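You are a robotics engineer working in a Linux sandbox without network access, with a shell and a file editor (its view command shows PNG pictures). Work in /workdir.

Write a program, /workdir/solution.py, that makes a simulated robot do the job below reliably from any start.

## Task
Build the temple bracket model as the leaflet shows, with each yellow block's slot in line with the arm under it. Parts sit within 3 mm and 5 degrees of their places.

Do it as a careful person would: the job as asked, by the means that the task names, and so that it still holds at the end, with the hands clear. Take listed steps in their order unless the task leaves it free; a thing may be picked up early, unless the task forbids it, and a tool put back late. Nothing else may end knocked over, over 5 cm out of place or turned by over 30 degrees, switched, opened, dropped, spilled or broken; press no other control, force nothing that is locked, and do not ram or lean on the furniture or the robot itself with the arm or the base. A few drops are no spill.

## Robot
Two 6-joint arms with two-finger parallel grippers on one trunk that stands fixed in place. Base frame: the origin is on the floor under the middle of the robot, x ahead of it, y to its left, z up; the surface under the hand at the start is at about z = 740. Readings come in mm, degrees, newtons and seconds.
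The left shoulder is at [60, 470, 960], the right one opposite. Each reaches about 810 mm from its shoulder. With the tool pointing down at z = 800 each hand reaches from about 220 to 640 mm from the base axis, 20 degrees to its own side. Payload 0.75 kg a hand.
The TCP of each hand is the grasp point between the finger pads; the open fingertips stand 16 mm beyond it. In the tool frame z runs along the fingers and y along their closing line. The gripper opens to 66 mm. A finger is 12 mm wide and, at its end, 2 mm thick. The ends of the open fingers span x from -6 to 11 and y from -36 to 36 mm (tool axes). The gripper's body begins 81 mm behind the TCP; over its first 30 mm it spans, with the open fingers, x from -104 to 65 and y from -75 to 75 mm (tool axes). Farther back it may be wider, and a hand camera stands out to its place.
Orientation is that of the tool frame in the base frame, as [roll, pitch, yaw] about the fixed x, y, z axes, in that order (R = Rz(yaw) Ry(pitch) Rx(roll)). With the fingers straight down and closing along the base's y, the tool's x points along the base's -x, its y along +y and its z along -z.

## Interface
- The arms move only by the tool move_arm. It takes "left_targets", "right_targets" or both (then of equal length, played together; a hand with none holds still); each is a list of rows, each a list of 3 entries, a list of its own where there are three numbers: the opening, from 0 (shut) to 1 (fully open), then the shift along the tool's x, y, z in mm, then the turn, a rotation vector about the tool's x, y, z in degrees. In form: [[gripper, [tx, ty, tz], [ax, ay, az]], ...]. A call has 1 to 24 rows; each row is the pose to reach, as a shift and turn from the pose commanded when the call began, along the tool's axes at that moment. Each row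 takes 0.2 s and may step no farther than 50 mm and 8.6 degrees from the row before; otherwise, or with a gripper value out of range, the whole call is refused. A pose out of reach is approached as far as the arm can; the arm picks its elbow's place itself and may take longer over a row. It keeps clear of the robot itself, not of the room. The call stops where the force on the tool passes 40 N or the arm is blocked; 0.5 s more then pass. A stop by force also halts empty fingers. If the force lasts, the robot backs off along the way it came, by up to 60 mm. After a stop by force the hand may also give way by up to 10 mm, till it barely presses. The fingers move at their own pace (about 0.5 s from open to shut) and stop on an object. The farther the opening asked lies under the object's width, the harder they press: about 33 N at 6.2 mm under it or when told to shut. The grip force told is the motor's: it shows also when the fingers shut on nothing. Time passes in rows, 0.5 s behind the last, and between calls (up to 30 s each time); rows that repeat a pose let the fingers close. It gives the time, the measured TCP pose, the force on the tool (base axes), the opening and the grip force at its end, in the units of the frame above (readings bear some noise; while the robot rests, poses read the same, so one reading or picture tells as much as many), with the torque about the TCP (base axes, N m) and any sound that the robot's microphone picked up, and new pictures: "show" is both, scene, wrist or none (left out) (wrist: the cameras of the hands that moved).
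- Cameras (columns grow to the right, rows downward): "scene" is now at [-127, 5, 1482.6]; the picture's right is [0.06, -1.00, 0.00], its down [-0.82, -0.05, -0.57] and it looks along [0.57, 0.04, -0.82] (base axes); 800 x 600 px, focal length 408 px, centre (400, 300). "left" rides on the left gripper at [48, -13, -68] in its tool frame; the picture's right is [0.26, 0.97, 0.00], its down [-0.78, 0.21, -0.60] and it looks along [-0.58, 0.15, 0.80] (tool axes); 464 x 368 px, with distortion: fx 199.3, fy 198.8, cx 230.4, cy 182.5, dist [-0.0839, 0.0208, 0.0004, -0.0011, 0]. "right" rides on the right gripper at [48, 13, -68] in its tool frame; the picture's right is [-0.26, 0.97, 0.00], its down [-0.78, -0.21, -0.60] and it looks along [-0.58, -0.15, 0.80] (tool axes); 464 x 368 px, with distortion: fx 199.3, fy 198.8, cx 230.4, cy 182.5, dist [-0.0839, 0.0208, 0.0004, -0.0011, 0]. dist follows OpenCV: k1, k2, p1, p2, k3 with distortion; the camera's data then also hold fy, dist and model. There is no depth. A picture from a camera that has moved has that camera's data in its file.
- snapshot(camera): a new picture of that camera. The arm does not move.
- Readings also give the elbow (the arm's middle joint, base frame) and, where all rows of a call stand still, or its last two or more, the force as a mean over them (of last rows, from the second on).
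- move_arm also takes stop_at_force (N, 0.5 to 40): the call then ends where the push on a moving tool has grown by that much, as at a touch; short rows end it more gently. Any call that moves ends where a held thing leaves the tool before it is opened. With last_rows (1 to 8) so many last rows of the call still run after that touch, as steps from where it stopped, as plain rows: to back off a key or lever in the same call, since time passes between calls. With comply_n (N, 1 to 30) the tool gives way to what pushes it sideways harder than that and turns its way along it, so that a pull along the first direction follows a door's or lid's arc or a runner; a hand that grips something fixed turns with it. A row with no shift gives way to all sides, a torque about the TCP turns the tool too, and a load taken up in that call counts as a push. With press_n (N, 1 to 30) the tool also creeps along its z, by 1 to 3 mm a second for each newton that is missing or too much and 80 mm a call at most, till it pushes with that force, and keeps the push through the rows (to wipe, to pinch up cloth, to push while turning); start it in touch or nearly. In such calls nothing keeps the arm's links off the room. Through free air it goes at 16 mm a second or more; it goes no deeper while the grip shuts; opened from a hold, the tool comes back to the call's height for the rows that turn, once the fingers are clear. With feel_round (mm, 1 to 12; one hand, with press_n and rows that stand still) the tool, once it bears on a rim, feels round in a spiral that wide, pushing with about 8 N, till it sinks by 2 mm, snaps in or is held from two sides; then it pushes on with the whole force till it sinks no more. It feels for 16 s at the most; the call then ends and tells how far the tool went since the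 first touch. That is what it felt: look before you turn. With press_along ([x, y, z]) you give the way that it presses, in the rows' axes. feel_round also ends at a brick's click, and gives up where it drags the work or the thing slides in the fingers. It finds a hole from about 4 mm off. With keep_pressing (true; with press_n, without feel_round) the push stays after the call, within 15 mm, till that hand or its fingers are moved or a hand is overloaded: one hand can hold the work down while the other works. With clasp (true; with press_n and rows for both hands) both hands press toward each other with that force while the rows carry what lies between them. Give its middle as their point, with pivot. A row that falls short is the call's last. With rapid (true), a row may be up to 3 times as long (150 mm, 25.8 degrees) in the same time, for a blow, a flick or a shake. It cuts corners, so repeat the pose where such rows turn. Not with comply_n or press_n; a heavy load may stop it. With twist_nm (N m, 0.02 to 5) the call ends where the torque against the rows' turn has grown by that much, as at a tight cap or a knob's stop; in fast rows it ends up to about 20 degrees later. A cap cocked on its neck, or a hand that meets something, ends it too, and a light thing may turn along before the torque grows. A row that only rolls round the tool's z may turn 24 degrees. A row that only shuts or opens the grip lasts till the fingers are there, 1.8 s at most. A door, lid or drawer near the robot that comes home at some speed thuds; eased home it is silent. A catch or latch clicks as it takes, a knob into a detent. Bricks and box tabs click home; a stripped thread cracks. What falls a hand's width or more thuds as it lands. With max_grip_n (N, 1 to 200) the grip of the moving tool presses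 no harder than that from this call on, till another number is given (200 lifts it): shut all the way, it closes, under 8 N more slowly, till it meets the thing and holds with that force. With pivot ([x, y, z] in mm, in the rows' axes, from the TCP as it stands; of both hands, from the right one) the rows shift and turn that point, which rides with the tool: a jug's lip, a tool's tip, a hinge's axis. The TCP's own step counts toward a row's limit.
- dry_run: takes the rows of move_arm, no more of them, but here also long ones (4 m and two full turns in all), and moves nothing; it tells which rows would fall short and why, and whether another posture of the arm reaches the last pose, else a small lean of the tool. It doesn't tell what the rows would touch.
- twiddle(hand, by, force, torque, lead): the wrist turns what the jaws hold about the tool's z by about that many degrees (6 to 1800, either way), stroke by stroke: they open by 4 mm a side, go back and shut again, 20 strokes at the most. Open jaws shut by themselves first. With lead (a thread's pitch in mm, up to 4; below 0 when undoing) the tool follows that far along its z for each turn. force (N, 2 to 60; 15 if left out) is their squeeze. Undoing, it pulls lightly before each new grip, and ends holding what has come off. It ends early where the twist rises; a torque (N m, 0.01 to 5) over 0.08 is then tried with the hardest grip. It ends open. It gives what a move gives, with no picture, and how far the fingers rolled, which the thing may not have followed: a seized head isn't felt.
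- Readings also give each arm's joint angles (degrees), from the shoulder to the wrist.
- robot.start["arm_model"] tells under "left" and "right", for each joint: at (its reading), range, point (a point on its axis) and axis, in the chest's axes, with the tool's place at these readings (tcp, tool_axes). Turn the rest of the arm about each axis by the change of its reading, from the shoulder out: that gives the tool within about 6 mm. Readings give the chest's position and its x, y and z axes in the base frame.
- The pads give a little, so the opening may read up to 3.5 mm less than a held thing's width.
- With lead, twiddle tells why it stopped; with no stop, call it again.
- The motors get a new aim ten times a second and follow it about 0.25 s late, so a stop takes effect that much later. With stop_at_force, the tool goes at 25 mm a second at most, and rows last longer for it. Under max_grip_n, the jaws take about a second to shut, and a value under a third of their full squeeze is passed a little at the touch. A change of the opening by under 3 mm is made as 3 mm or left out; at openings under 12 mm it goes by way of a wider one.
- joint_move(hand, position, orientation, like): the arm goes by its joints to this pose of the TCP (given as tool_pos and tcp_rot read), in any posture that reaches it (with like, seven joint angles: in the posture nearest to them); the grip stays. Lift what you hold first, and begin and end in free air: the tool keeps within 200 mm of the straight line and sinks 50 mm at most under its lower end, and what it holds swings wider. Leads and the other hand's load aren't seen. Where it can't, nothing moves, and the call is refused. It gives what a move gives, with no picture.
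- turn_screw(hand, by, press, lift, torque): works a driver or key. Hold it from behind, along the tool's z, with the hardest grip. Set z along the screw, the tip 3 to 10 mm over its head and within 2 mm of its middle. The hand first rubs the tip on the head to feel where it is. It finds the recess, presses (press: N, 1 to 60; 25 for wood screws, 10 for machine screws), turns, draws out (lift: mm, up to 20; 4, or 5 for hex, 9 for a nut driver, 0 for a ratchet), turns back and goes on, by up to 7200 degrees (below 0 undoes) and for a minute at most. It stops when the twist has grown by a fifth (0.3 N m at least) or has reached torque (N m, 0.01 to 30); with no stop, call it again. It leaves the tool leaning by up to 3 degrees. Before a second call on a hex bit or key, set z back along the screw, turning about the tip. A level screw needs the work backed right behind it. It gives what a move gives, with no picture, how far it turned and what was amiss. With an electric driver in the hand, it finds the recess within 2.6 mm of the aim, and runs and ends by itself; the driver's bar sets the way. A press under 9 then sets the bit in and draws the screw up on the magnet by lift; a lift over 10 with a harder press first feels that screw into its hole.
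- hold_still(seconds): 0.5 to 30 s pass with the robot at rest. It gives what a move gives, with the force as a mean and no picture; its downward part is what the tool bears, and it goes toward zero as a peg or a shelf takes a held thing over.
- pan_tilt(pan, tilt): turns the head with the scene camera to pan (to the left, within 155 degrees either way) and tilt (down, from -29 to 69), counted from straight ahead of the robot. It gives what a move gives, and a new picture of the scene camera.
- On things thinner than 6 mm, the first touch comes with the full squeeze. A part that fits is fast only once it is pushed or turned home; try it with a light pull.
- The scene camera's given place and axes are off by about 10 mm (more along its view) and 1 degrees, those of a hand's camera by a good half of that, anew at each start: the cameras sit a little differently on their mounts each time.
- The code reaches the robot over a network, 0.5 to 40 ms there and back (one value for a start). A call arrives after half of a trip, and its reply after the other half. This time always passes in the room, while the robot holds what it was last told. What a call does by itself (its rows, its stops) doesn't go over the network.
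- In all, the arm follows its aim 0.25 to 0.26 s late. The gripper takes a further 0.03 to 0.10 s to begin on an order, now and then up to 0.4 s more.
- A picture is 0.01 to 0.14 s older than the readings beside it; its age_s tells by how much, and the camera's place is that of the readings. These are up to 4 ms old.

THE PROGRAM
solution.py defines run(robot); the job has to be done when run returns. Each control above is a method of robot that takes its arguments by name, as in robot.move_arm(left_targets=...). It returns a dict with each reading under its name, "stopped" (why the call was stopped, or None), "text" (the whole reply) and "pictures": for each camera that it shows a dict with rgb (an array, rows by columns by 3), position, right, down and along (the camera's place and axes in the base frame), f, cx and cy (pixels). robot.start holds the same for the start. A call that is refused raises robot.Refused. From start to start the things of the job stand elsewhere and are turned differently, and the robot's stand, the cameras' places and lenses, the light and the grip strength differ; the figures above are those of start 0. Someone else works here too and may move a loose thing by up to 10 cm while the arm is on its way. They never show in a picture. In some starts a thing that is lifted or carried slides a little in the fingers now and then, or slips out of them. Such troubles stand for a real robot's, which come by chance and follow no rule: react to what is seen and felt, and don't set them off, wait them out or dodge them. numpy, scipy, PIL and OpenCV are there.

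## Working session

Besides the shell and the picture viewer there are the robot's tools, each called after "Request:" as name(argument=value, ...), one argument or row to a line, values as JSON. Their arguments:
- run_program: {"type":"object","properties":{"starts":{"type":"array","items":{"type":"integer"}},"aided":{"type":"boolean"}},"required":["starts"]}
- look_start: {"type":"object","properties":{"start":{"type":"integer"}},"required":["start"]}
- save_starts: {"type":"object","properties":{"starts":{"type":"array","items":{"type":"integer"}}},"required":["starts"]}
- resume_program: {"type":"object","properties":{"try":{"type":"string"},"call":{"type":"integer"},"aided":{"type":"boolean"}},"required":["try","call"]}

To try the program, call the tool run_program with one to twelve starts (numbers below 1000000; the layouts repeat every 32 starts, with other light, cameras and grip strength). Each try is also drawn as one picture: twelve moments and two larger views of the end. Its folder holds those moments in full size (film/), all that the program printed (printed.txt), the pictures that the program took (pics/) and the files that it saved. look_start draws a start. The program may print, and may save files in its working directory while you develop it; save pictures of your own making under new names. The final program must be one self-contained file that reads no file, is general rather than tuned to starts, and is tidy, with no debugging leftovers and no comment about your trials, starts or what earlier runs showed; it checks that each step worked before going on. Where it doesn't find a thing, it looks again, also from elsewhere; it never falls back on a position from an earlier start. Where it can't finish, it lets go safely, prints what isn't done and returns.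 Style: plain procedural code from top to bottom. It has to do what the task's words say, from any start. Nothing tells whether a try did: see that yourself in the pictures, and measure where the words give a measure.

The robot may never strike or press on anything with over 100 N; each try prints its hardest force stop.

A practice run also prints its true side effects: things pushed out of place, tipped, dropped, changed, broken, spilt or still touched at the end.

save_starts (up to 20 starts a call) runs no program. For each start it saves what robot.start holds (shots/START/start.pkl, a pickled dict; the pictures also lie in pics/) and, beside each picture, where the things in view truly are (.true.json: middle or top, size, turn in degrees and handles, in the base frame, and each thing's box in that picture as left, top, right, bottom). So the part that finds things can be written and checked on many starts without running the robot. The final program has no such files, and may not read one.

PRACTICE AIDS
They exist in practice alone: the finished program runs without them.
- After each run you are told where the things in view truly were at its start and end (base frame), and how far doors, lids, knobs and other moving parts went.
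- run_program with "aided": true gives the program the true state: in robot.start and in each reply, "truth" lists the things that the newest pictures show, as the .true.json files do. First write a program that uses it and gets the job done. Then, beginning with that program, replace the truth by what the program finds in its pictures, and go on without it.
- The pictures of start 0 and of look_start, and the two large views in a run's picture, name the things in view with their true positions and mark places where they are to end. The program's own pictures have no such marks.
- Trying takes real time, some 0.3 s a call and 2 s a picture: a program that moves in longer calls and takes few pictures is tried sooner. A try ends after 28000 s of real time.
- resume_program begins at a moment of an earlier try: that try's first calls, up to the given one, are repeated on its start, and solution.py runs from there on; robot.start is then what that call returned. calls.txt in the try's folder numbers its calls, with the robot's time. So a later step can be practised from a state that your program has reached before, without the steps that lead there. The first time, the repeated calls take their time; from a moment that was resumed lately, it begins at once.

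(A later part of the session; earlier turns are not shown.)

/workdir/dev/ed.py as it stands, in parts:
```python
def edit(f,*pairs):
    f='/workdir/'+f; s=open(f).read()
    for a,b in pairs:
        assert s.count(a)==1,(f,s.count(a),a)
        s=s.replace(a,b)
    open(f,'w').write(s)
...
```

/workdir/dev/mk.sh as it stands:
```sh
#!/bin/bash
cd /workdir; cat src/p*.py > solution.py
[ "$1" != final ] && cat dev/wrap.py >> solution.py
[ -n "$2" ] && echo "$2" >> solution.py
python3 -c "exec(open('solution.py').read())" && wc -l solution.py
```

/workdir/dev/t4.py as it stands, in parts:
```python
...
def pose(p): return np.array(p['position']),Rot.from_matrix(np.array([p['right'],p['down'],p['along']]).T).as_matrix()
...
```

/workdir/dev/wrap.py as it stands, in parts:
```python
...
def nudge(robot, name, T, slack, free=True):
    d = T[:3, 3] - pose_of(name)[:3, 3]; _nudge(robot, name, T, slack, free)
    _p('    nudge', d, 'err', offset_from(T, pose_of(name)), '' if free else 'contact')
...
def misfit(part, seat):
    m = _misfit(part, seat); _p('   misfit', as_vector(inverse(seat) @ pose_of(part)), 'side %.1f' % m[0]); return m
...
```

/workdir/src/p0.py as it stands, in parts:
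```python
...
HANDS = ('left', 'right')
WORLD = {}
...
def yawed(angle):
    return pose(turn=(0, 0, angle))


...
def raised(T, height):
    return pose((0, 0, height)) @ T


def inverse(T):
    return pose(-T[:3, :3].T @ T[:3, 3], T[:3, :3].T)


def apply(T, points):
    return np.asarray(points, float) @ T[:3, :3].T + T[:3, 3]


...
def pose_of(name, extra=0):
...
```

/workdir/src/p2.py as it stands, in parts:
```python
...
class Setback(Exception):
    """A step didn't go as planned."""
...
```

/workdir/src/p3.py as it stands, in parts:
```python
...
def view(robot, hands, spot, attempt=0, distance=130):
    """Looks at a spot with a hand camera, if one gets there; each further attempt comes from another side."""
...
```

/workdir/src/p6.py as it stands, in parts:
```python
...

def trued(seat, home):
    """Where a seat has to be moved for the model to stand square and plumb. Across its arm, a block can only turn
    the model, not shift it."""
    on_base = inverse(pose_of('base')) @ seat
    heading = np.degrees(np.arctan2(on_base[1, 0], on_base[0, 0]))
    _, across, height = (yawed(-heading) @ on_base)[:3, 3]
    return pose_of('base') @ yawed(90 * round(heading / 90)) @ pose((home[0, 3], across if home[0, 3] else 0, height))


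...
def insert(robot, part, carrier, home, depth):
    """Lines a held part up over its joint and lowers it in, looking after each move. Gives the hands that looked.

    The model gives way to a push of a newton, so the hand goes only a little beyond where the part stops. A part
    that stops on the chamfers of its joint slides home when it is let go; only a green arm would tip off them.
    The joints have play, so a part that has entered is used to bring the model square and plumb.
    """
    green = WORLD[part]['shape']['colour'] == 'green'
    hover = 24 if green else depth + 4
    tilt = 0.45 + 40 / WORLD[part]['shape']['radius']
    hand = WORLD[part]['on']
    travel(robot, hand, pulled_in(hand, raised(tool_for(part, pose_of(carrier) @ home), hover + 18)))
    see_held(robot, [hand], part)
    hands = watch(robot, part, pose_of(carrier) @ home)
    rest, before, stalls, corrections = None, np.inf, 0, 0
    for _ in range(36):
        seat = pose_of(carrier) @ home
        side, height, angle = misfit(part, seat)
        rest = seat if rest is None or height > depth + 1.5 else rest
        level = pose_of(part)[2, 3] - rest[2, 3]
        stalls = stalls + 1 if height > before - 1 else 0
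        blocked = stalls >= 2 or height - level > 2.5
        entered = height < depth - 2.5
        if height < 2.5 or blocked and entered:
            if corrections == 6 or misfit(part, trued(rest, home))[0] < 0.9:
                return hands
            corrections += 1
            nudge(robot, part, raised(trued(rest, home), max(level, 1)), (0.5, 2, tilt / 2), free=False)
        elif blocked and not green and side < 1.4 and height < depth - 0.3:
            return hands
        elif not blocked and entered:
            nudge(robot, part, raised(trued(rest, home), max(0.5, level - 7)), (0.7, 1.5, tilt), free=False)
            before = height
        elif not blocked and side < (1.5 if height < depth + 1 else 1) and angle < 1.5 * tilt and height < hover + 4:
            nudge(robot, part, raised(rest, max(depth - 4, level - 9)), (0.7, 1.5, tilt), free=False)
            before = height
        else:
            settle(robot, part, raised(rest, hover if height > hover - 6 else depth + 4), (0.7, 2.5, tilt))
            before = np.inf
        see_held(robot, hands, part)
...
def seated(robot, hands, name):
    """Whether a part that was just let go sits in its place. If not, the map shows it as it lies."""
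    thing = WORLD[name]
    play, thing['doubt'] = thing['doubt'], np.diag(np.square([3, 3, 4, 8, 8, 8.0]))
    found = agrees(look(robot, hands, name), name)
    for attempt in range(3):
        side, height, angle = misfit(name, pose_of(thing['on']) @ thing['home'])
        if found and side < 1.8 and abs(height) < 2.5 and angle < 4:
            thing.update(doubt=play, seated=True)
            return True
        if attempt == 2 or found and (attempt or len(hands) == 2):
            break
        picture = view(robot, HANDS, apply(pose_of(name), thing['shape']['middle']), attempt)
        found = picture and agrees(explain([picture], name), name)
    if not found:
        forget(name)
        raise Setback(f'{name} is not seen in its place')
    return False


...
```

```bash
cd /workdir && cat src/p3.py
```

```text
# ---------------------------------------------------------------- finding things

def find_patch(picture, depth, width, yaws, rim_behind):
    """The front edge's middle of the grey rectangle on the table that stands out best, and how well it does."""
    step, rim = 3, 9
    kernel = np.pad(np.ones((depth // step, width // step), 'f4'), ((rim, rim * rim_behind), (rim, rim)))
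    kernel = kernel / kernel.sum() - (1 - kernel) / (1 - kernel).sum()
    grid = np.stack(np.meshgrid(np.arange(-360, 360, step), np.arange(-700, 700, step), 0, indexing='ij'), -1)[:, :, 0]
    found = []
    for yaw in yaws:
        frame = pose((540, 0, TABLE + 3), (0, 0, yaw))
        pixels = project(picture, apply(inverse(camera_of(picture)) @ frame, grid))
        fit = cv2.matchTemplate(sample(picture['matches'][COLOURS.index('grey')], pixels), kernel, cv2.TM_CCORR)
        row, column = np.unravel_index(fit.argmax(), fit.shape)
        found.append((fit.max(), frame @ pose(grid[row + rim, column + rim] + (-1.5, width / 2 - 1.5, -3))))
    return max(found, key=first)


def unexplained(picture, colour):
    """For each pixel: 1 where it has the colour and no known thing accounts for it, -1 where it speaks against one."""
    match = picture['matches'][COLOURS.index(colour)]
    bodies = [body for body in seen_bodies(picture) if body[0] is not SHAPES['table']]
    who = cv2.resize(render(picture, bodies, 2), match.shape[::-1], interpolation=cv2.INTER_NEAREST)
    same, others = (np.array([shape['colour'] == c for shape, _ in bodies] + [False], 'u1')[who] for c in (colour, None))
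    claimed = cv2.dilate(same, np.ones((7, 7))) | cv2.erode(others, np.ones((9, 9)))
    return np.where(match > 0.5, 1.0 - claimed, (who >= 0) - 1.0).astype('f4')


def blobs(picture, evidence, farthest=1500):
    """The places on the table where unexplained colour is seen, the largest patch first."""
    count, labels, stats, _ = cv2.connectedComponentsWithStats((evidence > 0).astype('u1'))
    found = []
    for label in np.nonzero(stats[1:, cv2.CC_STAT_AREA] >= 12)[0] + 1:
        points = on_level(picture, np.argwhere(labels == label)[:, ::-1], TABLE + 12)
        distances = apply(inverse(camera_of(picture)), points)[:, 2]
        spot, area = np.average(points, 0, distances ** 3), ((distances / picture['f']) ** 2).sum()
        if 190 < spot[0] < 830 and abs(spot[1]) < 620 and 0 < distances.mean() < farthest and area > 120:
            found.append((-area, spot))
    return [spot for _, spot in sorted(found, key=first)]


def cover(picture, evidence, shape, T):
    """Slides a shape over the table to where it covers most of the evidence. Gives the share covered, too."""
    to_camera = inverse(camera_of(picture))
    for reach in (22, 14, 6):
        middle = apply(to_camera @ T, shape['middle'])
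        margin = int(np.clip(reach * picture['f'] / max(middle[2], 1), 2, 50))
        mask = silhouette(picture, shape, to_camera @ T)
        x, y, w, h = cv2.boundingRect(mask)
        if not w:
            return 0, 0, T
        window = np.pad(evidence, margin)[y:y + h + 2 * margin, x:x + w + 2 * margin]
        fit = cv2.matchTemplate(window, mask[y:y + h, x:x + w].astype('f4'), cv2.TM_CCORR)
        shift = np.array(np.unravel_index(fit.argmax(), fit.shape))[::-1] - margin
        before = apply(T, shape['middle'])
        T = pose(on_level(picture, project(picture, middle) + shift, before[2])[0] - before) @ T
    return fit.max(), fit.max() / mask.sum(), T


def likely_poses(picture, evidence, kind, spot, tipped):
    """Poses of a part near a spot, each with the area and the share of it that the evidence covers."""
    shape, poses = SHAPES[kind], []
    pixel = project(picture, apply(inverse(camera_of(picture)), spot))
    for rest in rests(kind)[:None if tipped else 1]:
        for yaw in range(0, 180 if abs(rest[2, 2]) > 0.9 else 360, 15 if shape['radius'] < 52 else 6):
            T = levelled(kind, yawed(yaw) @ rest)
            middle = apply(T, shape['middle'])
            poses.append(cover(picture, evidence, shape, pose(on_level(picture, pixel, middle[2])[0] - middle) @ T) + (kind,))
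    return poses


def missing_kinds(colour):
    known = [WORLD[name]['kind'] for name in things()]
    return [kind for kind, count in PARTS.items() if SHAPES[kind]['colour'] == colour and known.count(kind) < count]


def trial_fit(picture, evidence, kind, T, play):
    """Fits a new part's edges, starting from pose T. Gives the fit's merit, the share of edges found and the pose."""
    name = add_thing(kind, None, T, play)
    report, T = adjust([picture], [name], (5, 3, 3, 2), still=True)[0], pose_of(name)
    del WORLD[name]
    share = report[name]['share'] * agrees(report, name, 0)
    covered = evidence[silhouette(picture, SHAPES[kind], inverse(camera_of(picture)) @ T) > 0].sum()
    return share * covered * (report[name]['support'] + 1) ** 0.1 * (1 + 0.02 * is_upright(T)), share, kind, T


def recognise(picture, evidence, poses, tipped):
    """Tries the likeliest poses of each way to lie, and enters the best one if it fits well and is in full view.
    A fallen part that doesn't fit flat on the table may lean on something."""
    tried = []
    for _, covered, T, kind in sorted(poses, key=first, reverse=True):
        alike = [U for other, U in tried if other == kind and length(U[2, :3] - T[2, :3]) < 0.1]
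        if covered > 0.3 and len(alike) < 6 and all(length(as_vector(inverse(T) @ U)[3:]) > 20 for U in alike):
            tried.append((kind, T))
    rounds = [(table_play(8, 15), table_play(3, 5), 0.85 if tipped else 0.72)] + [(LEANING_PLAY, LEANING_PLAY, 0.78)] * tipped
    for loose, kept, least in rounds if tried else ():
        fits = [trial_fit(picture, evidence, kind, T, loose) for kind, T in tried]
        merit, share, kind, T = max(fits, key=first)
        tried = [fit[2:] for fit in fits if fit[0] >= merit - 0.15 * abs(merit)]
        pixels = project(picture, apply(inverse(camera_of(picture)) @ T, SHAPES[kind]['skin']))
        if share > least and in_frame(picture, pixels).mean() > (0.95 if kind == 'block' else 0.7):
            return accept_offset(add_thing(kind, None, T, kept))


def discover(picture, colour, tipped):
    """Enters the missing parts that a hand's picture shows into the map."""
    passed = []
    while missing_kinds(colour):
        evidence = unexplained(picture, colour)
        spots = [spot for spot in blobs(picture, evidence, 300) if all(length(spot - other) > 3 for other in passed)]
        if not spots:
            break
        passed.append(spots[0])
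        poses = [entry for kind in missing_kinds(colour) for entry in likely_poses(picture, evidence, kind, spots[0], tipped)]
        recognise(picture, evidence, poses, tipped)


def survey(scene, colours):
    """Enters the large parts that the head's picture shows upright; the longest first, which fits in fewest places."""
    for colour in colours:
        for kind in reversed(missing_kinds(colour)):
            evidence = unexplained(scene, colour)
            poses = [entry for spot in blobs(scene, evidence) for entry in likely_poses(scene, evidence, kind, spot, False)]
            if poses and max(poses, key=first)[1] > 0.32:
                add_thing(kind, None, max(poses, key=first)[2], table_play(3, 5))


def mount_fits(picture):
    """How a hand's camera may truly sit, judged by where it shows the open fingertips, and how well each way fits."""
    mount, fits = WORLD[picture['camera']]['mount'], []
    name = add_thing('fingertips', picture['camera'], np.eye(4), (5, 5, 5, 0.6, 0.6, 0.6), 'fingertips')
    for distance in range(-15, 16, 5):
        WORLD[name]['offset'] = np.r_[distance * mount[:3, 2], 0, 0, 0]
        report = adjust([picture], [name], (6, 12, 8, 5, 3, 2), [name], still=True)[0]
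        fits.append((report[name]['share'] * agrees(report, name), inverse(as_pose(WORLD[name]['offset'])) @ mount))
    del WORLD[name]
    return fits


def viewpoints(hands, spot, distance, tilts=(0, 15, 30, 45, 60), more=()):
    """Poses from which a hand's camera shows the spot, the easiest first. They keep clear of the map's things
    and of `more` bodies."""
    obstacles = bodies_of(things()) + list(more)
    views = []
    for hand, heading, tilt, farther in itertools.product(hands, range(-120, 121, 20), tilts, (0, 50)):
        T = pose(spot, (0, 0, heading)) @ pitched(-tilt) @ DOWN @ pose((0, 0, -distance - farther))
        views.append((strain(hand, T) + ((tilt - tilts[0]) / 50) ** 2 + farther / 50, hand, T))
    for cost, hand, T in sorted(views, key=first):
        if cost < np.inf and gap(hand_bodies(hand, T, FULL_OPENING), obstacles, 35) >= 35:
            to_camera = inverse(T @ WORLD[hand]['mount'])
            seen = apply(to_camera, spot)
            depth = cast([(shape, to_camera @ U) for shape, U in obstacles], seen[None] / seen[2])[0][0]
            if depth > seen[2] - 40:
                yield hand, T


def view(robot, hands, spot, attempt=0, distance=130):
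    """Looks at a spot with a hand camera, if one gets there; each further attempt comes from another side."""
    chosen = []
    for hand, T in viewpoints(hands, spot, distance):
        if all(hand != other or length(as_vector(inverse(T) @ U)[3:]) > 35 for other, U in chosen):
            chosen.append((hand, T))
        if len(chosen) > attempt:
            break
    if chosen:
        hand, T = chosen[attempt % len(chosen)]
        park(robot, other_hand(hand))
        WORLD[hand]['opening'] = FULL_OPENING
        travel(robot, hand, T)
        return snapshot(robot, hand)


def overview(robot, attempt=0):
    """A picture from the head, its centre shifted so that the map lies on it."""
    for hand in HANDS:
        park(robot, hand)
    reply = robot.pan_tilt(pan=(0, 12, -12)[attempt % 3], tilt=(50, 46, 54)[attempt % 3])
    take_readings(reply)
    picture = balanced(prepared(reply['pictures']['scene'], 'scene'))
    total = -1e-3 * (np.mgrid[-15:16, -15:16] ** 2).sum(0)
    for shape, T in seen_bodies(picture):
        if shape['colour']:
            match = np.pad(picture['matches'][COLOURS.index(shape['colour'])], 15)
            total += cv2.matchTemplate(match, silhouette(picture, shape, T).astype('f4'), cv2.TM_CCORR)
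    down, right = np.array(np.unravel_index(total.argmax(), total.shape)) - 15
    return {**picture, 'cx': picture['cx'] + right, 'cy': picture['cy'] + down}


def find_fixtures(robot):
    """Finds the leaflet, the base, and the column in its holder."""
    for attempt in range(3):
        picture = overview(robot, attempt)
        leaflet_fit, leaflet = find_patch(picture, 81, 426, range(-44, 45, 2), False)
        base_fit, base = find_patch(picture, 114, 111, [0], True)
        survey(picture, ['red'])
        if leaflet_fit > 0.4 and base_fit > 0.5 and not missing_kinds('red'):
            add_thing('leaflet', None, leaflet, np.zeros(6), 'leaflet')
            add_thing('base', None, base @ pose((53, 0, 0)), np.zeros(6), 'base')
            x, y = WORLD.pop('column 1')['home'][:2, 3]
            add_thing('holder', None, pose((x - 5, y, TABLE)), (6, 6, 0.1, 0.1, 0.1, 8), 'holder')
            add_thing('column', 'holder', pose((0, 0, HOLDER_TOP - COLUMN_FOOT)), SEAT_PLAY['column'])
            survey(picture, ['blue', 'green', 'orange'])
            return
    raise Setback('the leaflet, the base or the column is not to be seen')


def find_bearings(robot, hand):
    """Learns how the hand's camera sits, and the arm's errors from looks at the base."""
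    fits, good = mount_fits(prepared(robot.start['pictures'][hand], hand)), 0
    for attempt in range(8):
        picture = view(robot, [hand], pose_of('base')[:3, 3], attempt, 150)
        if picture is None:
            break
        if not good:
            picture = balanced(picture)
            fits += mount_fits(picture)
            share, WORLD[hand]['mount'] = max(fits, key=first)
            if share < 0.93 - 0.05 * attempt:
                continue
        if agrees(explain([picture]), 'base'):
            WORLD[hand]['known'] = True
            good += 1
            if good == 2:
                return
    raise Setback(f'the {hand} camera does not recognise the base')


def is_gone(picture, name):
    """Whether a thing's colour is missing at a place that the picture shows well."""
    bodies = seen_bodies(picture, [name])
    pixels = np.argwhere(silhouette(picture, *bodies[0]))[:, ::-1]
    if not len(pixels):
        return False
    seen = pixels[cast(bodies, rays(picture, pixels))[1] == 0]
    match = cv2.dilate(picture['matches'][COLOURS.index(bodies[0][0]['colour'])], np.ones((5, 5)))
    return len(seen) > 0.4 * len(pixels) and match[seen[:, 1], seen[:, 0]].mean() < 0.55


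def check_model(robot, scene):
    """Takes out of the map what has left the model. The head's picture raises the doubt, and a close look decides."""
    for name in reversed([name for name in things() if 'base' in lineage(name)[1:]]):
        if name in WORLD and is_gone(scene, name):
            picture = view(robot, HANDS, apply(pose_of(name), WORLD[name]['shape']['middle']))
            if picture and not agrees(explain([picture], name), name, 0.5) and is_gone(picture, name):
                forget(name)


def find_parts(robot):
    """Brings the map of the loose parts up to date. All stand upright at first; later one may have fallen."""
    later, base = 'sides' in WORLD['table'], pose_of('base')[:3, 3]
    for attempt in range(4):
        scene = overview(robot, attempt)
        for name in loose_parts():
            if is_gone(scene, name):
                del WORLD[name]
        check_model(robot, scene)
        survey(scene, [] if later else ['blue', 'green', 'orange'])
        hidden = [base + (x, y, 10) for x, y in ((110, 0), (60, 130), (60, -130), (-100, 0))] if attempt else []
        for colour in COLOURS[:5]:
            visited = []
            while missing_kinds(colour):
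                seen = sorted(blobs(scene, unexplained(scene, colour)), key=lambda spot: length(spot - base))
                spots = [spot for spot in seen + hidden if all(length(spot - other) > 30 for other in visited)]
                if not spots:
                    break
                visited.append(spots[0])
                picture = view(robot, HANDS, spots[0], attempt)
                if picture:
                    explain([picture])
                    discover(picture, colour, later)
        if not any(missing_kinds(colour) for colour in COLOURS[:5]):
            break
    footprints = [apply(T, shape['skin'])[:, :2] for shape, T in bodies_of(things()) if shape['colour']]
    WORLD['table'].setdefault('sides', ConvexHull(np.vstack(footprints)).equations)
```

```bash
cd /workdir && cat src/p5.py; cat src/p2.py
```

```text
# ---------------------------------------------------------------- carrying parts

HAND_PLAY = (1.5, 0.4, 1.5, 1, 3, 1)


def move_in_map(part, on, T, play, name=None):
    """Enters a part anew: at pose T, carried by `on`."""
    kind = WORLD.pop(part)['kind']
    return add_thing(kind, on, inverse(pose_of(on)) @ T, play, name)


def tool_for(part, T):
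    """The tool's pose that brings a held part to T."""
    return T @ inverse(WORLD[part]['home'])


def see_held(robot, hands, part):
    if not agrees(look(robot, hands), part, 0.45):
        raise Setback(f'the {part} is not seen in the fingers')


def grip(robot, part, hand, grasp, relabelled, away):
    """Closes a hand on a part, coming from the direction `away`. From then on its grasp counts as `relabelled`,
    which is the same grasp on the part turned into itself."""
    def backed(distance):
        return pose(distance * away) @ pose_of(part) @ grasp

    kind, planned = WORLD[part]['kind'], pose_of(part)
    width, relabelled = grip_width(kind, grasp), squeezed(kind, relabelled)
    sunk = (apply(pose_of(part), WORLD[part]['shape']['skin']) @ away).max() - (apply(backed(0), FINGERTIP) @ away).min()
    clear = min(sunk, 36) + 6
    WORLD[hand]['opening'] = min(width + 2 * FINGER_ROOM, FULL_OPENING)
    travel(robot, hand, pulled_in(hand, backed(clear + 25)))
    for distance, slack in ((clear, (1.5, 4, 2)), (1.5, (1.5, 3, 2))):
        if not agrees(look(robot, [hand], part), part, 0.55):
            forget(part)
            raise Setback(f'the {part} is not where it was')
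        if not within(pose_of(part), planned, (25, 25, 25)):
            raise Setback(f'the {part} lies otherwise than it seemed')
        settle(robot, hand, backed(distance), slack)
    look(robot, [hand])
    settle(robot, hand, backed(0.5), (1.3, 1.7, 1.5))
    set_fingers(robot, hand, 0)
    if not -4.5 < WORLD[hand]['width'] - grip_width(kind, relabelled) < 2:
        forget(part)
        raise Setback(f'the fingers did not close on the {part}')
    in_hand = aligned(inverse(pose_of(hand)) @ pose_of(part) @ grasp @ inverse(relabelled), relabelled[None, :3, 1], 1)
    in_hand[1, 3] -= apply(in_hand, relabelled[:3, 3])[1]
    return move_in_map(part, hand, pose_of(hand) @ in_hand, HAND_PLAY)


def open_fingers(robot, hand, width):
    for room in (2, FINGER_ROOM):
        set_fingers(robot, hand, width + 2 * room)


def pick(robot, part, hand, grasp, relabelled):
    park(robot, other_hand(hand))
    part = grip(robot, part, hand, grasp, relabelled, np.array([0, 0, 1]))
    glide(robot, hand, pulled_in(hand, raised(pose_of(hand), 35)))
    see_held(robot, [hand], part)
    return part


def hand_over(robot, part, T, grasp, relabelled):
    """Passes a held part to the other hand, with the part at pose T."""
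    giver = WORLD[part]['on']
    width = grip_width(WORLD[part]['kind'], inverse(WORLD[part]['home']))
    travel(robot, giver, tool_for(part, T))
    see_held(robot, [giver], part)
    part = grip(robot, part, other_hand(giver), grasp, relabelled, -(pose_of(part) @ grasp)[:3, 2])
    open_fingers(robot, giver, width)
    glide(robot, giver, pose_of(giver) @ pose((0, 0, -45)))
    park(robot, giver)
    see_held(robot, [other_hand(giver)], part)
    return part


def release(robot, part, on, T, play, name=None):
    """Lets a held part go, which is then at pose T and carried by `on`."""
    hand, width = WORLD[part]['on'], grip_width(WORLD[part]['kind'], inverse(WORLD[part]['home']))
    part = move_in_map(part, on, T, play, name)
    open_fingers(robot, hand, width)
    glide(robot, hand, pulled_in(hand, raised(pose_of(hand), 38)))
    return part


def set_down(robot, part, T):
    """Leaves a held part on the table at pose T."""
    hand = WORLD[part]['on']
    SHUNNED.append(T[:2, 3])
    travel(robot, hand, raised(tool_for(part, T), 30))
    look(robot, [hand])
    settle(robot, part, raised(T, 6), (3, 3, 2))
    SHUNNED.pop()
    for push in range(5):
        if pose_of(part)[2, 3] < T[2, 3] + 1.5:
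            break
        nudge(robot, part, raised(T, -push), (3, 1, 2), free=False)
    part = release(robot, part, None, levelled(WORLD[part]['kind'], pose_of(part)), table_play(3, 5))
    look(robot, [hand], part)
    return part


def put_away(robot, part):
    """Leaves a held part on a free spot of the table, upright if the grasp allows that."""
    hand, kind, grasp = WORLD[part]['on'], WORLD[part]['kind'], inverse(WORLD[part]['home'])
    obstacles = bodies_besides(part)
    for rest, room, turn in itertools.product(rests(kind), (22, 9), symmetries(kind)):
        tool = levelled(kind, rest @ turn) @ grasp
        if abs(tool[2, 1]) < 0.2 and tool[2, 2] < -0.55:
            lift = max(0, TABLE + 4 - apply(tool, FINGERTIP)[:, 2].min())
            places = [raised(T, lift) for T in free_places(part, rest @ turn, room)]
            places = cheapest([(reach_cost(hand, T @ grasp), T) for T in places], 60)
            places = cheapest([(cost + crowding(hand, T @ grasp, grip_width(kind, grasp), obstacles), T) for cost, T in places], 1)
            if places:
                return set_down(robot, part, places[0][1])
    raise Setback(f'there is no room to put the {part} down')


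def carry(robot, part, moves):
    """Makes the moves. Their hold counts as tried in vain till the part has safely arrived."""
    TRIED.append(manner(*moves[0][1:3]))
    for move, *arguments in moves:
        part = move(robot, part, *arguments)
    if WORLD[part]['on'] is None:
        TRIED.pop()
    return part


def free_hands(robot):
    """Takes both hands clear. What they hold is left on the table."""
    for hand in sorted(HANDS, key=held_by):
        if not held_by(hand) and WORLD[hand]['opening'] == 0:
            set_fingers(robot, hand, WORLD[hand]['width'] + 2 * FINGER_ROOM)
        if room_at(hand, pose_of(hand), surroundings(hand)) < 20:
            withdraw(robot, hand)
        for part in held_by(hand):
            put_away(robot, part)
        park(robot, hand)


# ---------------------------------------------------------------- moving the hands

ARM_PLAY = np.array([2.5, 1.5, 1.5, 2.5, 2.5, 3, 25, 25, 4])
TOOL_PLAY = np.array([1.5, 1.5, 1.5, 0.6, 0.6, 0.6])
JERK = np.array([0.09, 0.17, 0.2, 0.05, 0.05, 0.25])
FULL_OPENING = 66.0


class Setback(Exception):
    """A step didn't go as planned."""


def read_tool(reply, hand):
    return pose(reply[hand + '_tool_pos'],
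                Rotation.from_euler('xyz', reply[hand + '_tcp_rot'], degrees=True).as_matrix())


def enter_hand(hand, start):
    WORLD[hand] = dict(shoulder=np.array([60, 470 if hand == 'left' else -470, 960]), on=None,
                       error=np.zeros(15), offset=np.zeros(15), doubt=np.diag(np.r_[ARM_PLAY, TOOL_PLAY] ** 2),
                       mount=inverse(read_tool(start, hand)) @ given_camera(start['pictures'][hand]),
                       width=start[hand + '_grip_width'], opening=FULL_OPENING, command=None, known=False,
                       lag=np.zeros((2, 6)))
    WORLD[hand]['joints'] = backward(hand, read_tool(start, hand))


def take_readings(reply):
    """The farther an arm has moved, the less is known of its errors."""
    for hand in HANDS:
        state = WORLD[hand]
        joints = backward(hand, read_tool(reply, hand))
        kept = np.exp(-length(joints - state['joints']) / 25)
        fade = np.r_[np.ones(9), np.full(6, kept)]
        state.update(joints=joints, width=reply[hand + '_grip_width'], error=state['error'] * fade,
                     doubt=state['doubt'] * np.outer(fade, fade)
                     + np.diag((1 - kept ** 2) * np.r_[0.1 * ARM_PLAY[:6], 0, 0, 0, TOOL_PLAY] ** 2))


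def between(start, end, shift, turn):
    """Poses on the straight way to `end`, at most `shift` and `turn` apart."""
    step = as_vector(inverse(start) @ end)
    count = int(max(length(step[:3]) / shift, length(step[3:]) / turn)) + 1
    return [start @ as_pose(step * k / count) for k in range(1, count + 1)]


def command_for(hand, joints, way):
    """The command that leaves the joints at these readings, when each turns up (1), down (-1) or not at all (0)."""
    reach = length(forearm_pose(hand, joints)[:2, 3] - WORLD[hand]['shoulder'][:2])
    up, down = WORLD[hand]['lag'] + [(-0.27, reach / 1150, 0.12, -0.1, -0.05, -0.3),
                                     (0.27, reach / 243, 0.95, 0.15, 0.15, 0.25)]
    return forward(hand, joints - (up + down) / 2 - way * (up - down) / 2)


def renew_command(robot, hand):
    """Rows count from the pose commanded last. Where that isn't known, this commands the present one anew."""
    state = WORLD[hand]
    state['command'] = command_for(hand, state['joints'], 0)
    angles = Rotation.from_matrix(state['command'][:3, :3]).as_euler('xyz', degrees=True)
    try:
        take_readings(robot.joint_move(hand=hand, position=state['command'][:3, 3].tolist(), orientation=angles.tolist()))
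    except robot.Refused:
        pass


def follow(robot, hand, route, free=True):
    """Runs an arm through a list of joint readings. In free air, what it falls short by tells its lag."""
    state = WORLD[hand]
    if state['command'] is None:
        renew_command(robot, hand)
    commands, at, way = [state['command']], state['joints'], np.zeros(6)
    for joints in route:
        turns = abs(joints - at) > JERK / 2
        at, way = np.where(turns, joints, at), np.where(turns, np.sign(joints - at), way)
        commands += between(commands[-1], command_for(hand, at, way), 45, 7)
    for k in range(1, len(commands), 16):
        send(robot, hand, commands[k:k + 16])
    if free and abs(state['joints'] - at).max() > 2:
        state['command'] = None
    elif free:
        state['lag'] += 0.3 * np.array([way > 0, way < 0]) * (state['joints'] - at).clip(-0.6, 0.6)
        state['lag'] = state['lag'].clip(-0.8, 0.8)


def send(robot, hand, commands):
    state = WORLD[hand]
    steps = [as_vector(inverse(state['command']) @ command) for command in commands]
    rows = [[state['opening'] / FULL_OPENING, step[:3].tolist(), step[3:].tolist()] for step in steps]
    reply = robot.move_arm(**{hand + '_targets': rows})
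    take_readings(reply)
    state['command'] = None if reply['stopped'] else commands[-1]
    for name in held_by(hand):
        if state['width'] < 0.6 * grip_width(WORLD[name]['kind'], inverse(WORLD[name]['home'])):
            del WORLD[name]
            raise Setback(f'the {name} has slipped out of the fingers')
    if reply['stopped']:
        raise Setback(f'the {hand} arm was stopped ({reply["stopped"]})')


def set_fingers(robot, hand, opening):
    WORLD[hand]['opening'] = min(opening, FULL_OPENING)
    if WORLD[hand]['command'] is None:
        renew_command(robot, hand)
    send(robot, hand, [WORLD[hand]['command']] * 3)


def glide(robot, hand, T):
    follow(robot, hand, [joints_for(hand, step) for step in between(pose_of(hand), T, 10, 4)])


def nudge(robot, name, goal, slack, free=True):
    """Makes a small move of a hand or of the part in it. `slack` is the error that is bearable: sideways, in
    height and in angle. Joints start with a jerk, so only those turn whose help is worth it."""
    hand = lineage(name)[-1]
    T, joints, scale = pose_of(name), WORLD[hand]['joints'], np.repeat(slack, (2, 1, 3))
    carried = inverse(pose_of(hand)) @ T
    effect = np.array([offset_from(T, true_tool(hand, joints + 0.1 * unit) @ carried) / 0.1 / scale
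                       for unit in np.eye(6)]).T
    wanted = offset_from(T, goal) / scale
    options = []
    for used in itertools.product((0, 1), repeat=6):
        turns = np.linalg.solve((effect * used).T @ (effect * used) + 0.05 * np.eye(6), (effect * used).T @ wanted)
        options.append((((effect @ turns - wanted) ** 2).sum() + ((effect * used * JERK) ** 2).sum(), turns))
    follow(robot, hand, [joints + min(options, key=first)[1]], free)


def settle(robot, name, goal, slack, tries=8):
    """Brings a hand, or the part in it, close to the goal by the arm's readings."""
    hand = lineage(name)[-1]
    if not within(pose_of(name), goal, (8, 10, 5)):
        glide(robot, hand, goal @ inverse(pose_of(name)) @ pose_of(hand))
    for _ in range(tries):
        if within(pose_of(name), goal, slack):
            break
        nudge(robot, name, goal, slack)
    if not within(pose_of(name), goal, np.add(slack, (3, 4, 2))):
        raise Setback(f'the {hand} hand does not get to its place')


def pulled_in(hand, T):
    """T, drawn level toward the shoulder as far as the arm's length asks."""
    wrist = apply(T, (0, 0, -WRIST)) - WORLD[hand]['shoulder'] - WORLD[hand]['error'][6:9]
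    excess = max(0, length(wrist[:2]) - np.sqrt(max(596 ** 2 - wrist[2] ** 2, 0)))
    return pose(np.r_[-excess * wrist[:2] / length(wrist[:2]), 0]) @ T


def route_through(hand, stations):
    """Joint readings along the stations, close enough together for the hand to move 25 mm at most."""
    route = [WORLD[hand]['joints']]
    for station in stations:
        start, end = route[-1], joints_for(hand, station)
        count = int(max(length(end - start) / 6, length(station[:3, 3] - true_tool(hand, start)[:3, 3]) / 22)) + 1
        route += [start + (end - start) * k / count for k in range(1, count + 1)]
    return route[1:]


def surroundings(hand):
    return bodies_of(name for name in things() if name not in held_by(hand)) + hand_bodies(other_hand(hand))


def room_at(hand, T, obstacles):
    """How close the hand and its load would come to the obstacles with the tool at T, up to 30 mm."""
    load = [(WORLD[name]['shape'], T @ WORLD[name]['home']) for name in held_by(hand)]
    return gap(hand_bodies(hand, T, max(WORLD[hand]['width'], WORLD[hand]['opening'])) + load, obstacles, 30)


def ways(hand, start, goal):
    """Lists of stations that lead to the goal: directly, then ever higher, then swerving toward the robot."""
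    yield [goal]
    exits, entries = ([[T], [T, T @ pose((0, 0, -70))], [T, pose((-90, 0, 0)) @ T]] for T in (start, goal))
    for swerve, rise, out, back in itertools.product((0, 40, 140), (0, 40, 80, 130, 190, 250), exits, entries):
        level = max(out[-1][2, 3], back[-1][2, 3]) + rise
        top = [pulled_in(hand, raised(T, level - T[2, 3])) for T in (out[-1], back[-1])]
        if swerve:
            turn = true_tool(hand, (joints_for(hand, top[0]) + joints_for(hand, top[1])) / 2)[:3, :3]
            top.insert(1, pose((top[0][:3, 3] + top[1][:3, 3]) / 2 - (swerve, 0, 0), turn))
        yield out[1:] + top + back[::-1]


def travel(robot, hand, goal):
    """Takes the hand and its load to `goal` by the first way that keeps clear of everything, or by the clearest."""
    start, obstacles = pose_of(hand), surroundings(hand)
    outline = np.vstack([HAND_OUTLINE] + [apply(WORLD[name]['home'], WORLD[name]['shape']['skin']) for name in held_by(hand)])
    ends = [(T[:3, 3], room_at(hand, T, obstacles)) for T in (start, goal)]
    least, best = 0.7, None
    for stations in ways(hand, start, goal):
        if least == 0 or any(strain(hand, station) == np.inf for station in stations[:-1]):
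            continue
        route, shortfall = route_through(hand, stations), 0
        for joints in route:
            T = true_tool(hand, joints)
            wanted = min(30, *(room + 0.25 * length(T[:3, 3] - end) - 3 for end, room in ends))
            shortfall = max(shortfall, meets_trunk(hand, joints, outline),
                            (wanted - room_at(hand, T, obstacles)) / (max(wanted, 0) + 3))
            if shortfall >= least:
                break
        else:
            least, best = shortfall, route
    if best is None:
        raise Setback(f'the {hand} hand has no free way')
    follow(robot, hand, best)


def withdraw(robot, hand):
    """Moves a hand up a little, or back along its fingers where that leaves clearly more room."""
    start, obstacles = pose_of(hand), surroundings(hand)
    up, back = pulled_in(hand, raised(start, 38)), start @ pose((0, 0, -38))
    room = [np.mean([room_at(hand, T, obstacles) for T in between(start, end, 8, 5)]) for end in (up, back)]
    glide(robot, hand, back if room[1] > room[0] + 3 and not held_by(hand) else up)


def park(robot, hand):
    goal = pose((230, WORLD[hand]['shoulder'][1], 1010)) @ DOWN
    if length(pose_of(hand)[:3, 3] - goal[:3, 3]) > 40:
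        travel(robot, hand, goal)
```

```bash
cd /workdir && cp -r src src_c9 && cat > e_tmp.py <<'EOF'
from dev.ed import *
edit('src/p6.py',
('''def trued(seat, home):
    """Where a seat has to be moved for the model to stand square and plumb. Across its arm, a block can only turn
    the model, not shift it."""
    on_base = inverse(pose_of('base')) @ seat
    heading = np.degrees(np.arctan2(on_base[1, 0], on_base[0, 0]))
    _, across, height = (yawed(-heading) @ on_base)[:3, 3]
    return pose_of('base') @ yawed(90 * round(heading / 90)) @ pose((home[0, 3], across if home[0, 3] else 0, height))
''','''def trued(part, seat, home):
    """Where a seat has to be moved for the model to stand square and plumb. A blue arm slides along its joints,
    and across its arm a block can only turn the model, so neither shifts it that way."""
    on_base, colour = inverse(pose_of('base')) @ seat, WORLD[part]['shape']['colour']
    heading = np.degrees(np.arctan2(on_base[1, 0], on_base[0, 0]))
    shift = np.where([colour == 'blue', colour == 'yellow', True], (yawed(-heading) @ on_base)[:3, 3], home[:3, 3])
    return pose_of('base') @ yawed(90 * round(heading / 90)) @ pose(shift)
'''),
('''    The joints have play, so a part that has entered is used to bring the model square and plumb.
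    """
    green = WORLD[part]['shape']['colour'] == 'green'
''','''    A green arm aims between its slots and the notch of the blue one, which is set again if it has slid too far.
    The joints have play, so a part that has entered is used to bring the model square and plumb.
    """
    green, blue = WORLD[part]['shape']['colour'] == 'green', 'the ' + WORLD[part]['kind'].replace('green', 'blue')
'''),
('''        seat = pose_of(carrier) @ home
        side, height, angle = misfit(part, seat)
        rest =''','''        slid = (inverse(pose_of(carrier) @ home) @ pose_of(blue))[1, 3] if green else 0
        seat = pose_of(carrier) @ home @ pose((0, slid / 2, 0))
        side, height, angle = misfit(part, seat)
        rest ='''),
('''misfit(part, trued(rest, home))[0] < 0.9''','''misfit(part, trued(part, rest, home))[0] < 0.9'''),
('''raised(trued(rest, home), max(level, 1))''','''raised(trued(part, rest, home), max(level, 1))'''),
('''        elif not blocked and entered:
            nudge(robot, part, raised(trued(rest, home), max(0.5, level - 7))''','''        elif blocked and abs(slid) > 2.2:
            WORLD[blue]['seated'] = False
            raise Setback(f'{blue} has slid out of its place')
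        elif not blocked and entered:
            nudge(robot, part, raised(trued(part, rest, home), max(0.5, level - 7))'''),
('''            break
        picture = view(robot, HANDS, apply(pose_of(name), thing['shape']['middle']), attempt)''','''            break
        if not found:
            thing.update(offset=np.zeros(6), doubt=np.diag(np.square([12, 5, 4, 8, 8, 8.0])))
        picture = view(robot, HANDS, apply(pose_of(name), thing['shape']['middle']), attempt)'''),
)
EOF
python3 e_tmp.py; grep -n "trued" dev/wrap.py dev/*.py | head; cat dev/wrap.py; cat dev/sum.sh; cat dev/fin.py
```

```text
# ======== dev wrapper
import pickle as _pk, time as _tm, traceback as _tb
np.set_printoptions(precision=1, suppress=True, linewidth=220)
_LOG = []; _OUT = []; _S = dict(call=0, depth=0, clock=0)
def _p(*a): _OUT.append('[%d %.0f] ' % (_S['call'], _S['clock']) + ' '.join(str(x) for x in a))
def _state():
    return {n: {k: (v.copy() if isinstance(v, np.ndarray) else v) for k, v in t.items() if k != 'shape'} for n, t in WORLD.items()}
def _short(n): return n.replace('the ', '').replace(' block on ', '/').replace('short ', 's').replace('middle ', 'm').replace('long ', 'l').replace('block ', 'k').replace('blue', 'B').replace('green', 'G').replace(' ', '')
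class _Robot:
    def __init__(s, r): s.r = r; s.start = r.start; s.Refused = r.Refused
    def __getattr__(s, name):
        def f(**k):
            rep = getattr(s.r, name)(**k); _S['call'] += 1; _S['clock'] = rep.get('clock', _S['clock'])
            for p in rep.get('pictures', {}).values(): p['call'] = _S['call']
            if rep.get('truth'): _LOG.append(('truth', _S['call'], rep['truth']))
            if rep.get('stopped'): _p('STOPPED', rep['stopped'], rep['left_ft_force'], rep['right_ft_force'])
            if 'sound' in rep.get('text', '').lower() or 'heard' in rep.get('text', '').lower(): _p('SOUND', [l for l in rep['text'].split('\n') if 'sound' in l.lower() or 'heard' in l.lower()])
            if 'short' in rep.get('text', '').replace('short blue', '').replace('short green', ''): _p('SHORT', [l[:200] for l in rep['text'].split('\n') if 'short' in l])
            return rep
        return f
def _slim(p): return {k: v for k, v in p.items() if k not in ('image', 'matches', 'rgb')}
_explain = explain
def explain(pictures, suspect=None):
    before = _state(); T0 = {p['camera']: pose_of(p['camera']) for p in pictures}; t = _tm.process_time()
    rep = _explain(pictures, suspect)
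    _LOG.append(('look', [_slim(p) for p in pictures], before, _state(), suspect, rep))
    _p('  look', *[(h[0], str(as_vector(inverse(T) @ pose_of(h)))) for h, T in T0.items()], '%.1fs' % (_tm.process_time() - t),
       ' '.join('%s:%d/%.2f' % (_short(n), r['expected'], r['share']) for n, r in rep.items() if r['expected'] > 8 and (r['share'] < .75 or n == suspect or WORLD[n]['on'] in HANDS)))
    return rep
def _finder(f):
    def g(picture, *a, **k):
        before = _state(); f(picture, *a, **k)
        _LOG.append(('discover', [_slim(picture)], before, _state(), a, None))
        _p('  discover', picture['camera'], [(_short(n), str(as_vector(pose_of(n))[[0, 1, 5]])) for n in WORLD if n not in before])
    return g
discover, survey = _finder(discover), _finder(survey)
_glide = glide
def glide(robot, hand, T):
    d = T[:3, 3] - pose_of(hand)[:3, 3]; _glide(robot, hand, T)
    _p('    glide', d, 'err', offset_from(T, pose_of(hand)))
_nudge = nudge
def nudge(robot, name, T, slack, free=True):
    d = T[:3, 3] - pose_of(name)[:3, 3]; _nudge(robot, name, T, slack, free)
    _p('    nudge', d, 'err', offset_from(T, pose_of(name)), '' if free else 'contact')
_follow = follow
def follow(robot, hand, route, free=True):
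    q0 = WORLD[hand]['joints']; _follow(robot, hand, route, free)
    if WORLD[hand]['command'] is None: _p('DESYNC', WORLD[hand]['joints'] - route[-1])
    _LOG.append(('move', hand, q0, route[-1], WORLD[hand]['joints'], None if WORLD[hand]['command'] is None else backward(hand, WORLD[hand]['command']), len(route), free))
_misfit = misfit
def misfit(part, seat):
    m = _misfit(part, seat); _p('   misfit', as_vector(inverse(seat) @ pose_of(part)), 'side %.1f' % m[0]); return m
_plan = plan
def plan(c, seat):
    t = _tm.process_time(); _LOG.append(('plan', _S['call'], _state(), list(c), seat)); r = _plan(c, seat); G = r[1][0][2]
    _p(' plan', r[0], as_vector(pose_of(r[0]))[[0, 1, 5]], 'up', pose_of(r[0])[2, :3], r[1][0][1], 'tcp', G[:3, 3], 'z', G[:3, 2], [(m[0].__name__, str(m[1][:3, 3]) if len(m) > 1 else '') for m in r[1][1:]], '%.1fs' % (_tm.process_time() - t))
    return r
def _traced(name, show=lambda *a: ''):
    f = globals()[name]
    def g(robot, *a, **k):
        _p(name, show(*a)); _LOG.append(('call', _S['call'], name, _state(), a))
        try: return f(robot, *a, **k)
        except Setback as e:
            _p('SETBACK in', name, e); raise
    g.__name__ = name; globals()[name] = g
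for _n in ('make_room', 'hand_over', 'put_away', 'watch', 'pick', 'set_down', 'insert', 'release', 'seated', 'free_hands', 'check_model', 'find_parts', 'find_bearings'): _traced(_n)
_traced('build_step', lambda *a: '=========== ' + a[0])
_traced('travel', lambda h, T: (h, str(T[:3, 3]), str(joints_for(h, T))))
_run = run
def run(robot):
    try: _run(_Robot(robot))
    except Exception:
        _p(_tb.format_exc()); print(_tb.format_exc()[-600:])
    finally:
        _LOG.append(('end', _S['call'], _state()))
        open('trace.txt', 'w').write('\n'.join(_OUT) + '\n'); _pk.dump(_LOG, open('log.pkl', 'wb'))
        print('placed', 20 - len(steps_left()), 'calls', _S['call'], 'cpu %.0f' % _tm.process_time())
#!/bin/bash
# sum.sh RUNPREFIX : setbacks of each start with the step they were in
for d in /workdir/runs/$1*; do echo "== $(basename $d) $(tail -1 $d/printed.txt)"
awk '/=====/{step=$0; sub(/.*=== the /,"",step); sub(/ block on the /,"/",step)} /SETBACK in/{m=$0; sub(/.*SETBACK in [a-z_]* /,"",m); if ($1!=last) print "  " $1, "<" step ">", $5, m; last=$1} /SOUND|Error/{print "  " substr($0,1,150)}' $d/trace.txt | head -${2:-8} | cut -c1-150; done
# final true offsets of the model's parts (from the last truth that shows each)
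from r1 import *
for run in sorted(glob.glob('runs/%s*'%sys.argv[1])):
    L,d=load(run[5:]); tr=[l for l in L if l[0]=='truth']; set_world(L[-1][2])
    if 'base' not in WORLD or not tr: continue
    c=stand(); t=tr[-1][2]; out=[]; worst=0
    Z={'red column':795,'capital block':842,**{'%s %s arm'%(s,k):858+30*i for i,s in enumerate(('short','middle','long')) for k in('blue','green')}}
    for x in t:
        m=np.array(x['centre'])-np.r_[c,0]
        if x['name'] in Z: e=m-(0,0,Z[x['name']])
        else: e=min((m-(a*r,b*r,z) for r,z in((40,874),(72,904),(104,934)) for a,b in((1,0),(-1,0),(0,1),(0,-1))),key=length)
        yaw=(x['yaw']+45)%90-45; worst=max(worst,length(e))
        if length(e)>1.9 or abs(yaw)>2 or x['tilt']>1: out.append('%s %s y%d t%d'%(x['name'][:8],e.astype(int).tolist(),yaw,x['tilt']))
    print(run[9:],len(t),'worst %.1f'%worst,'; '.join(out)[:200])
```

```bash
cd /workdir && dev/mk.sh
```

```text
1940 solution.py
```

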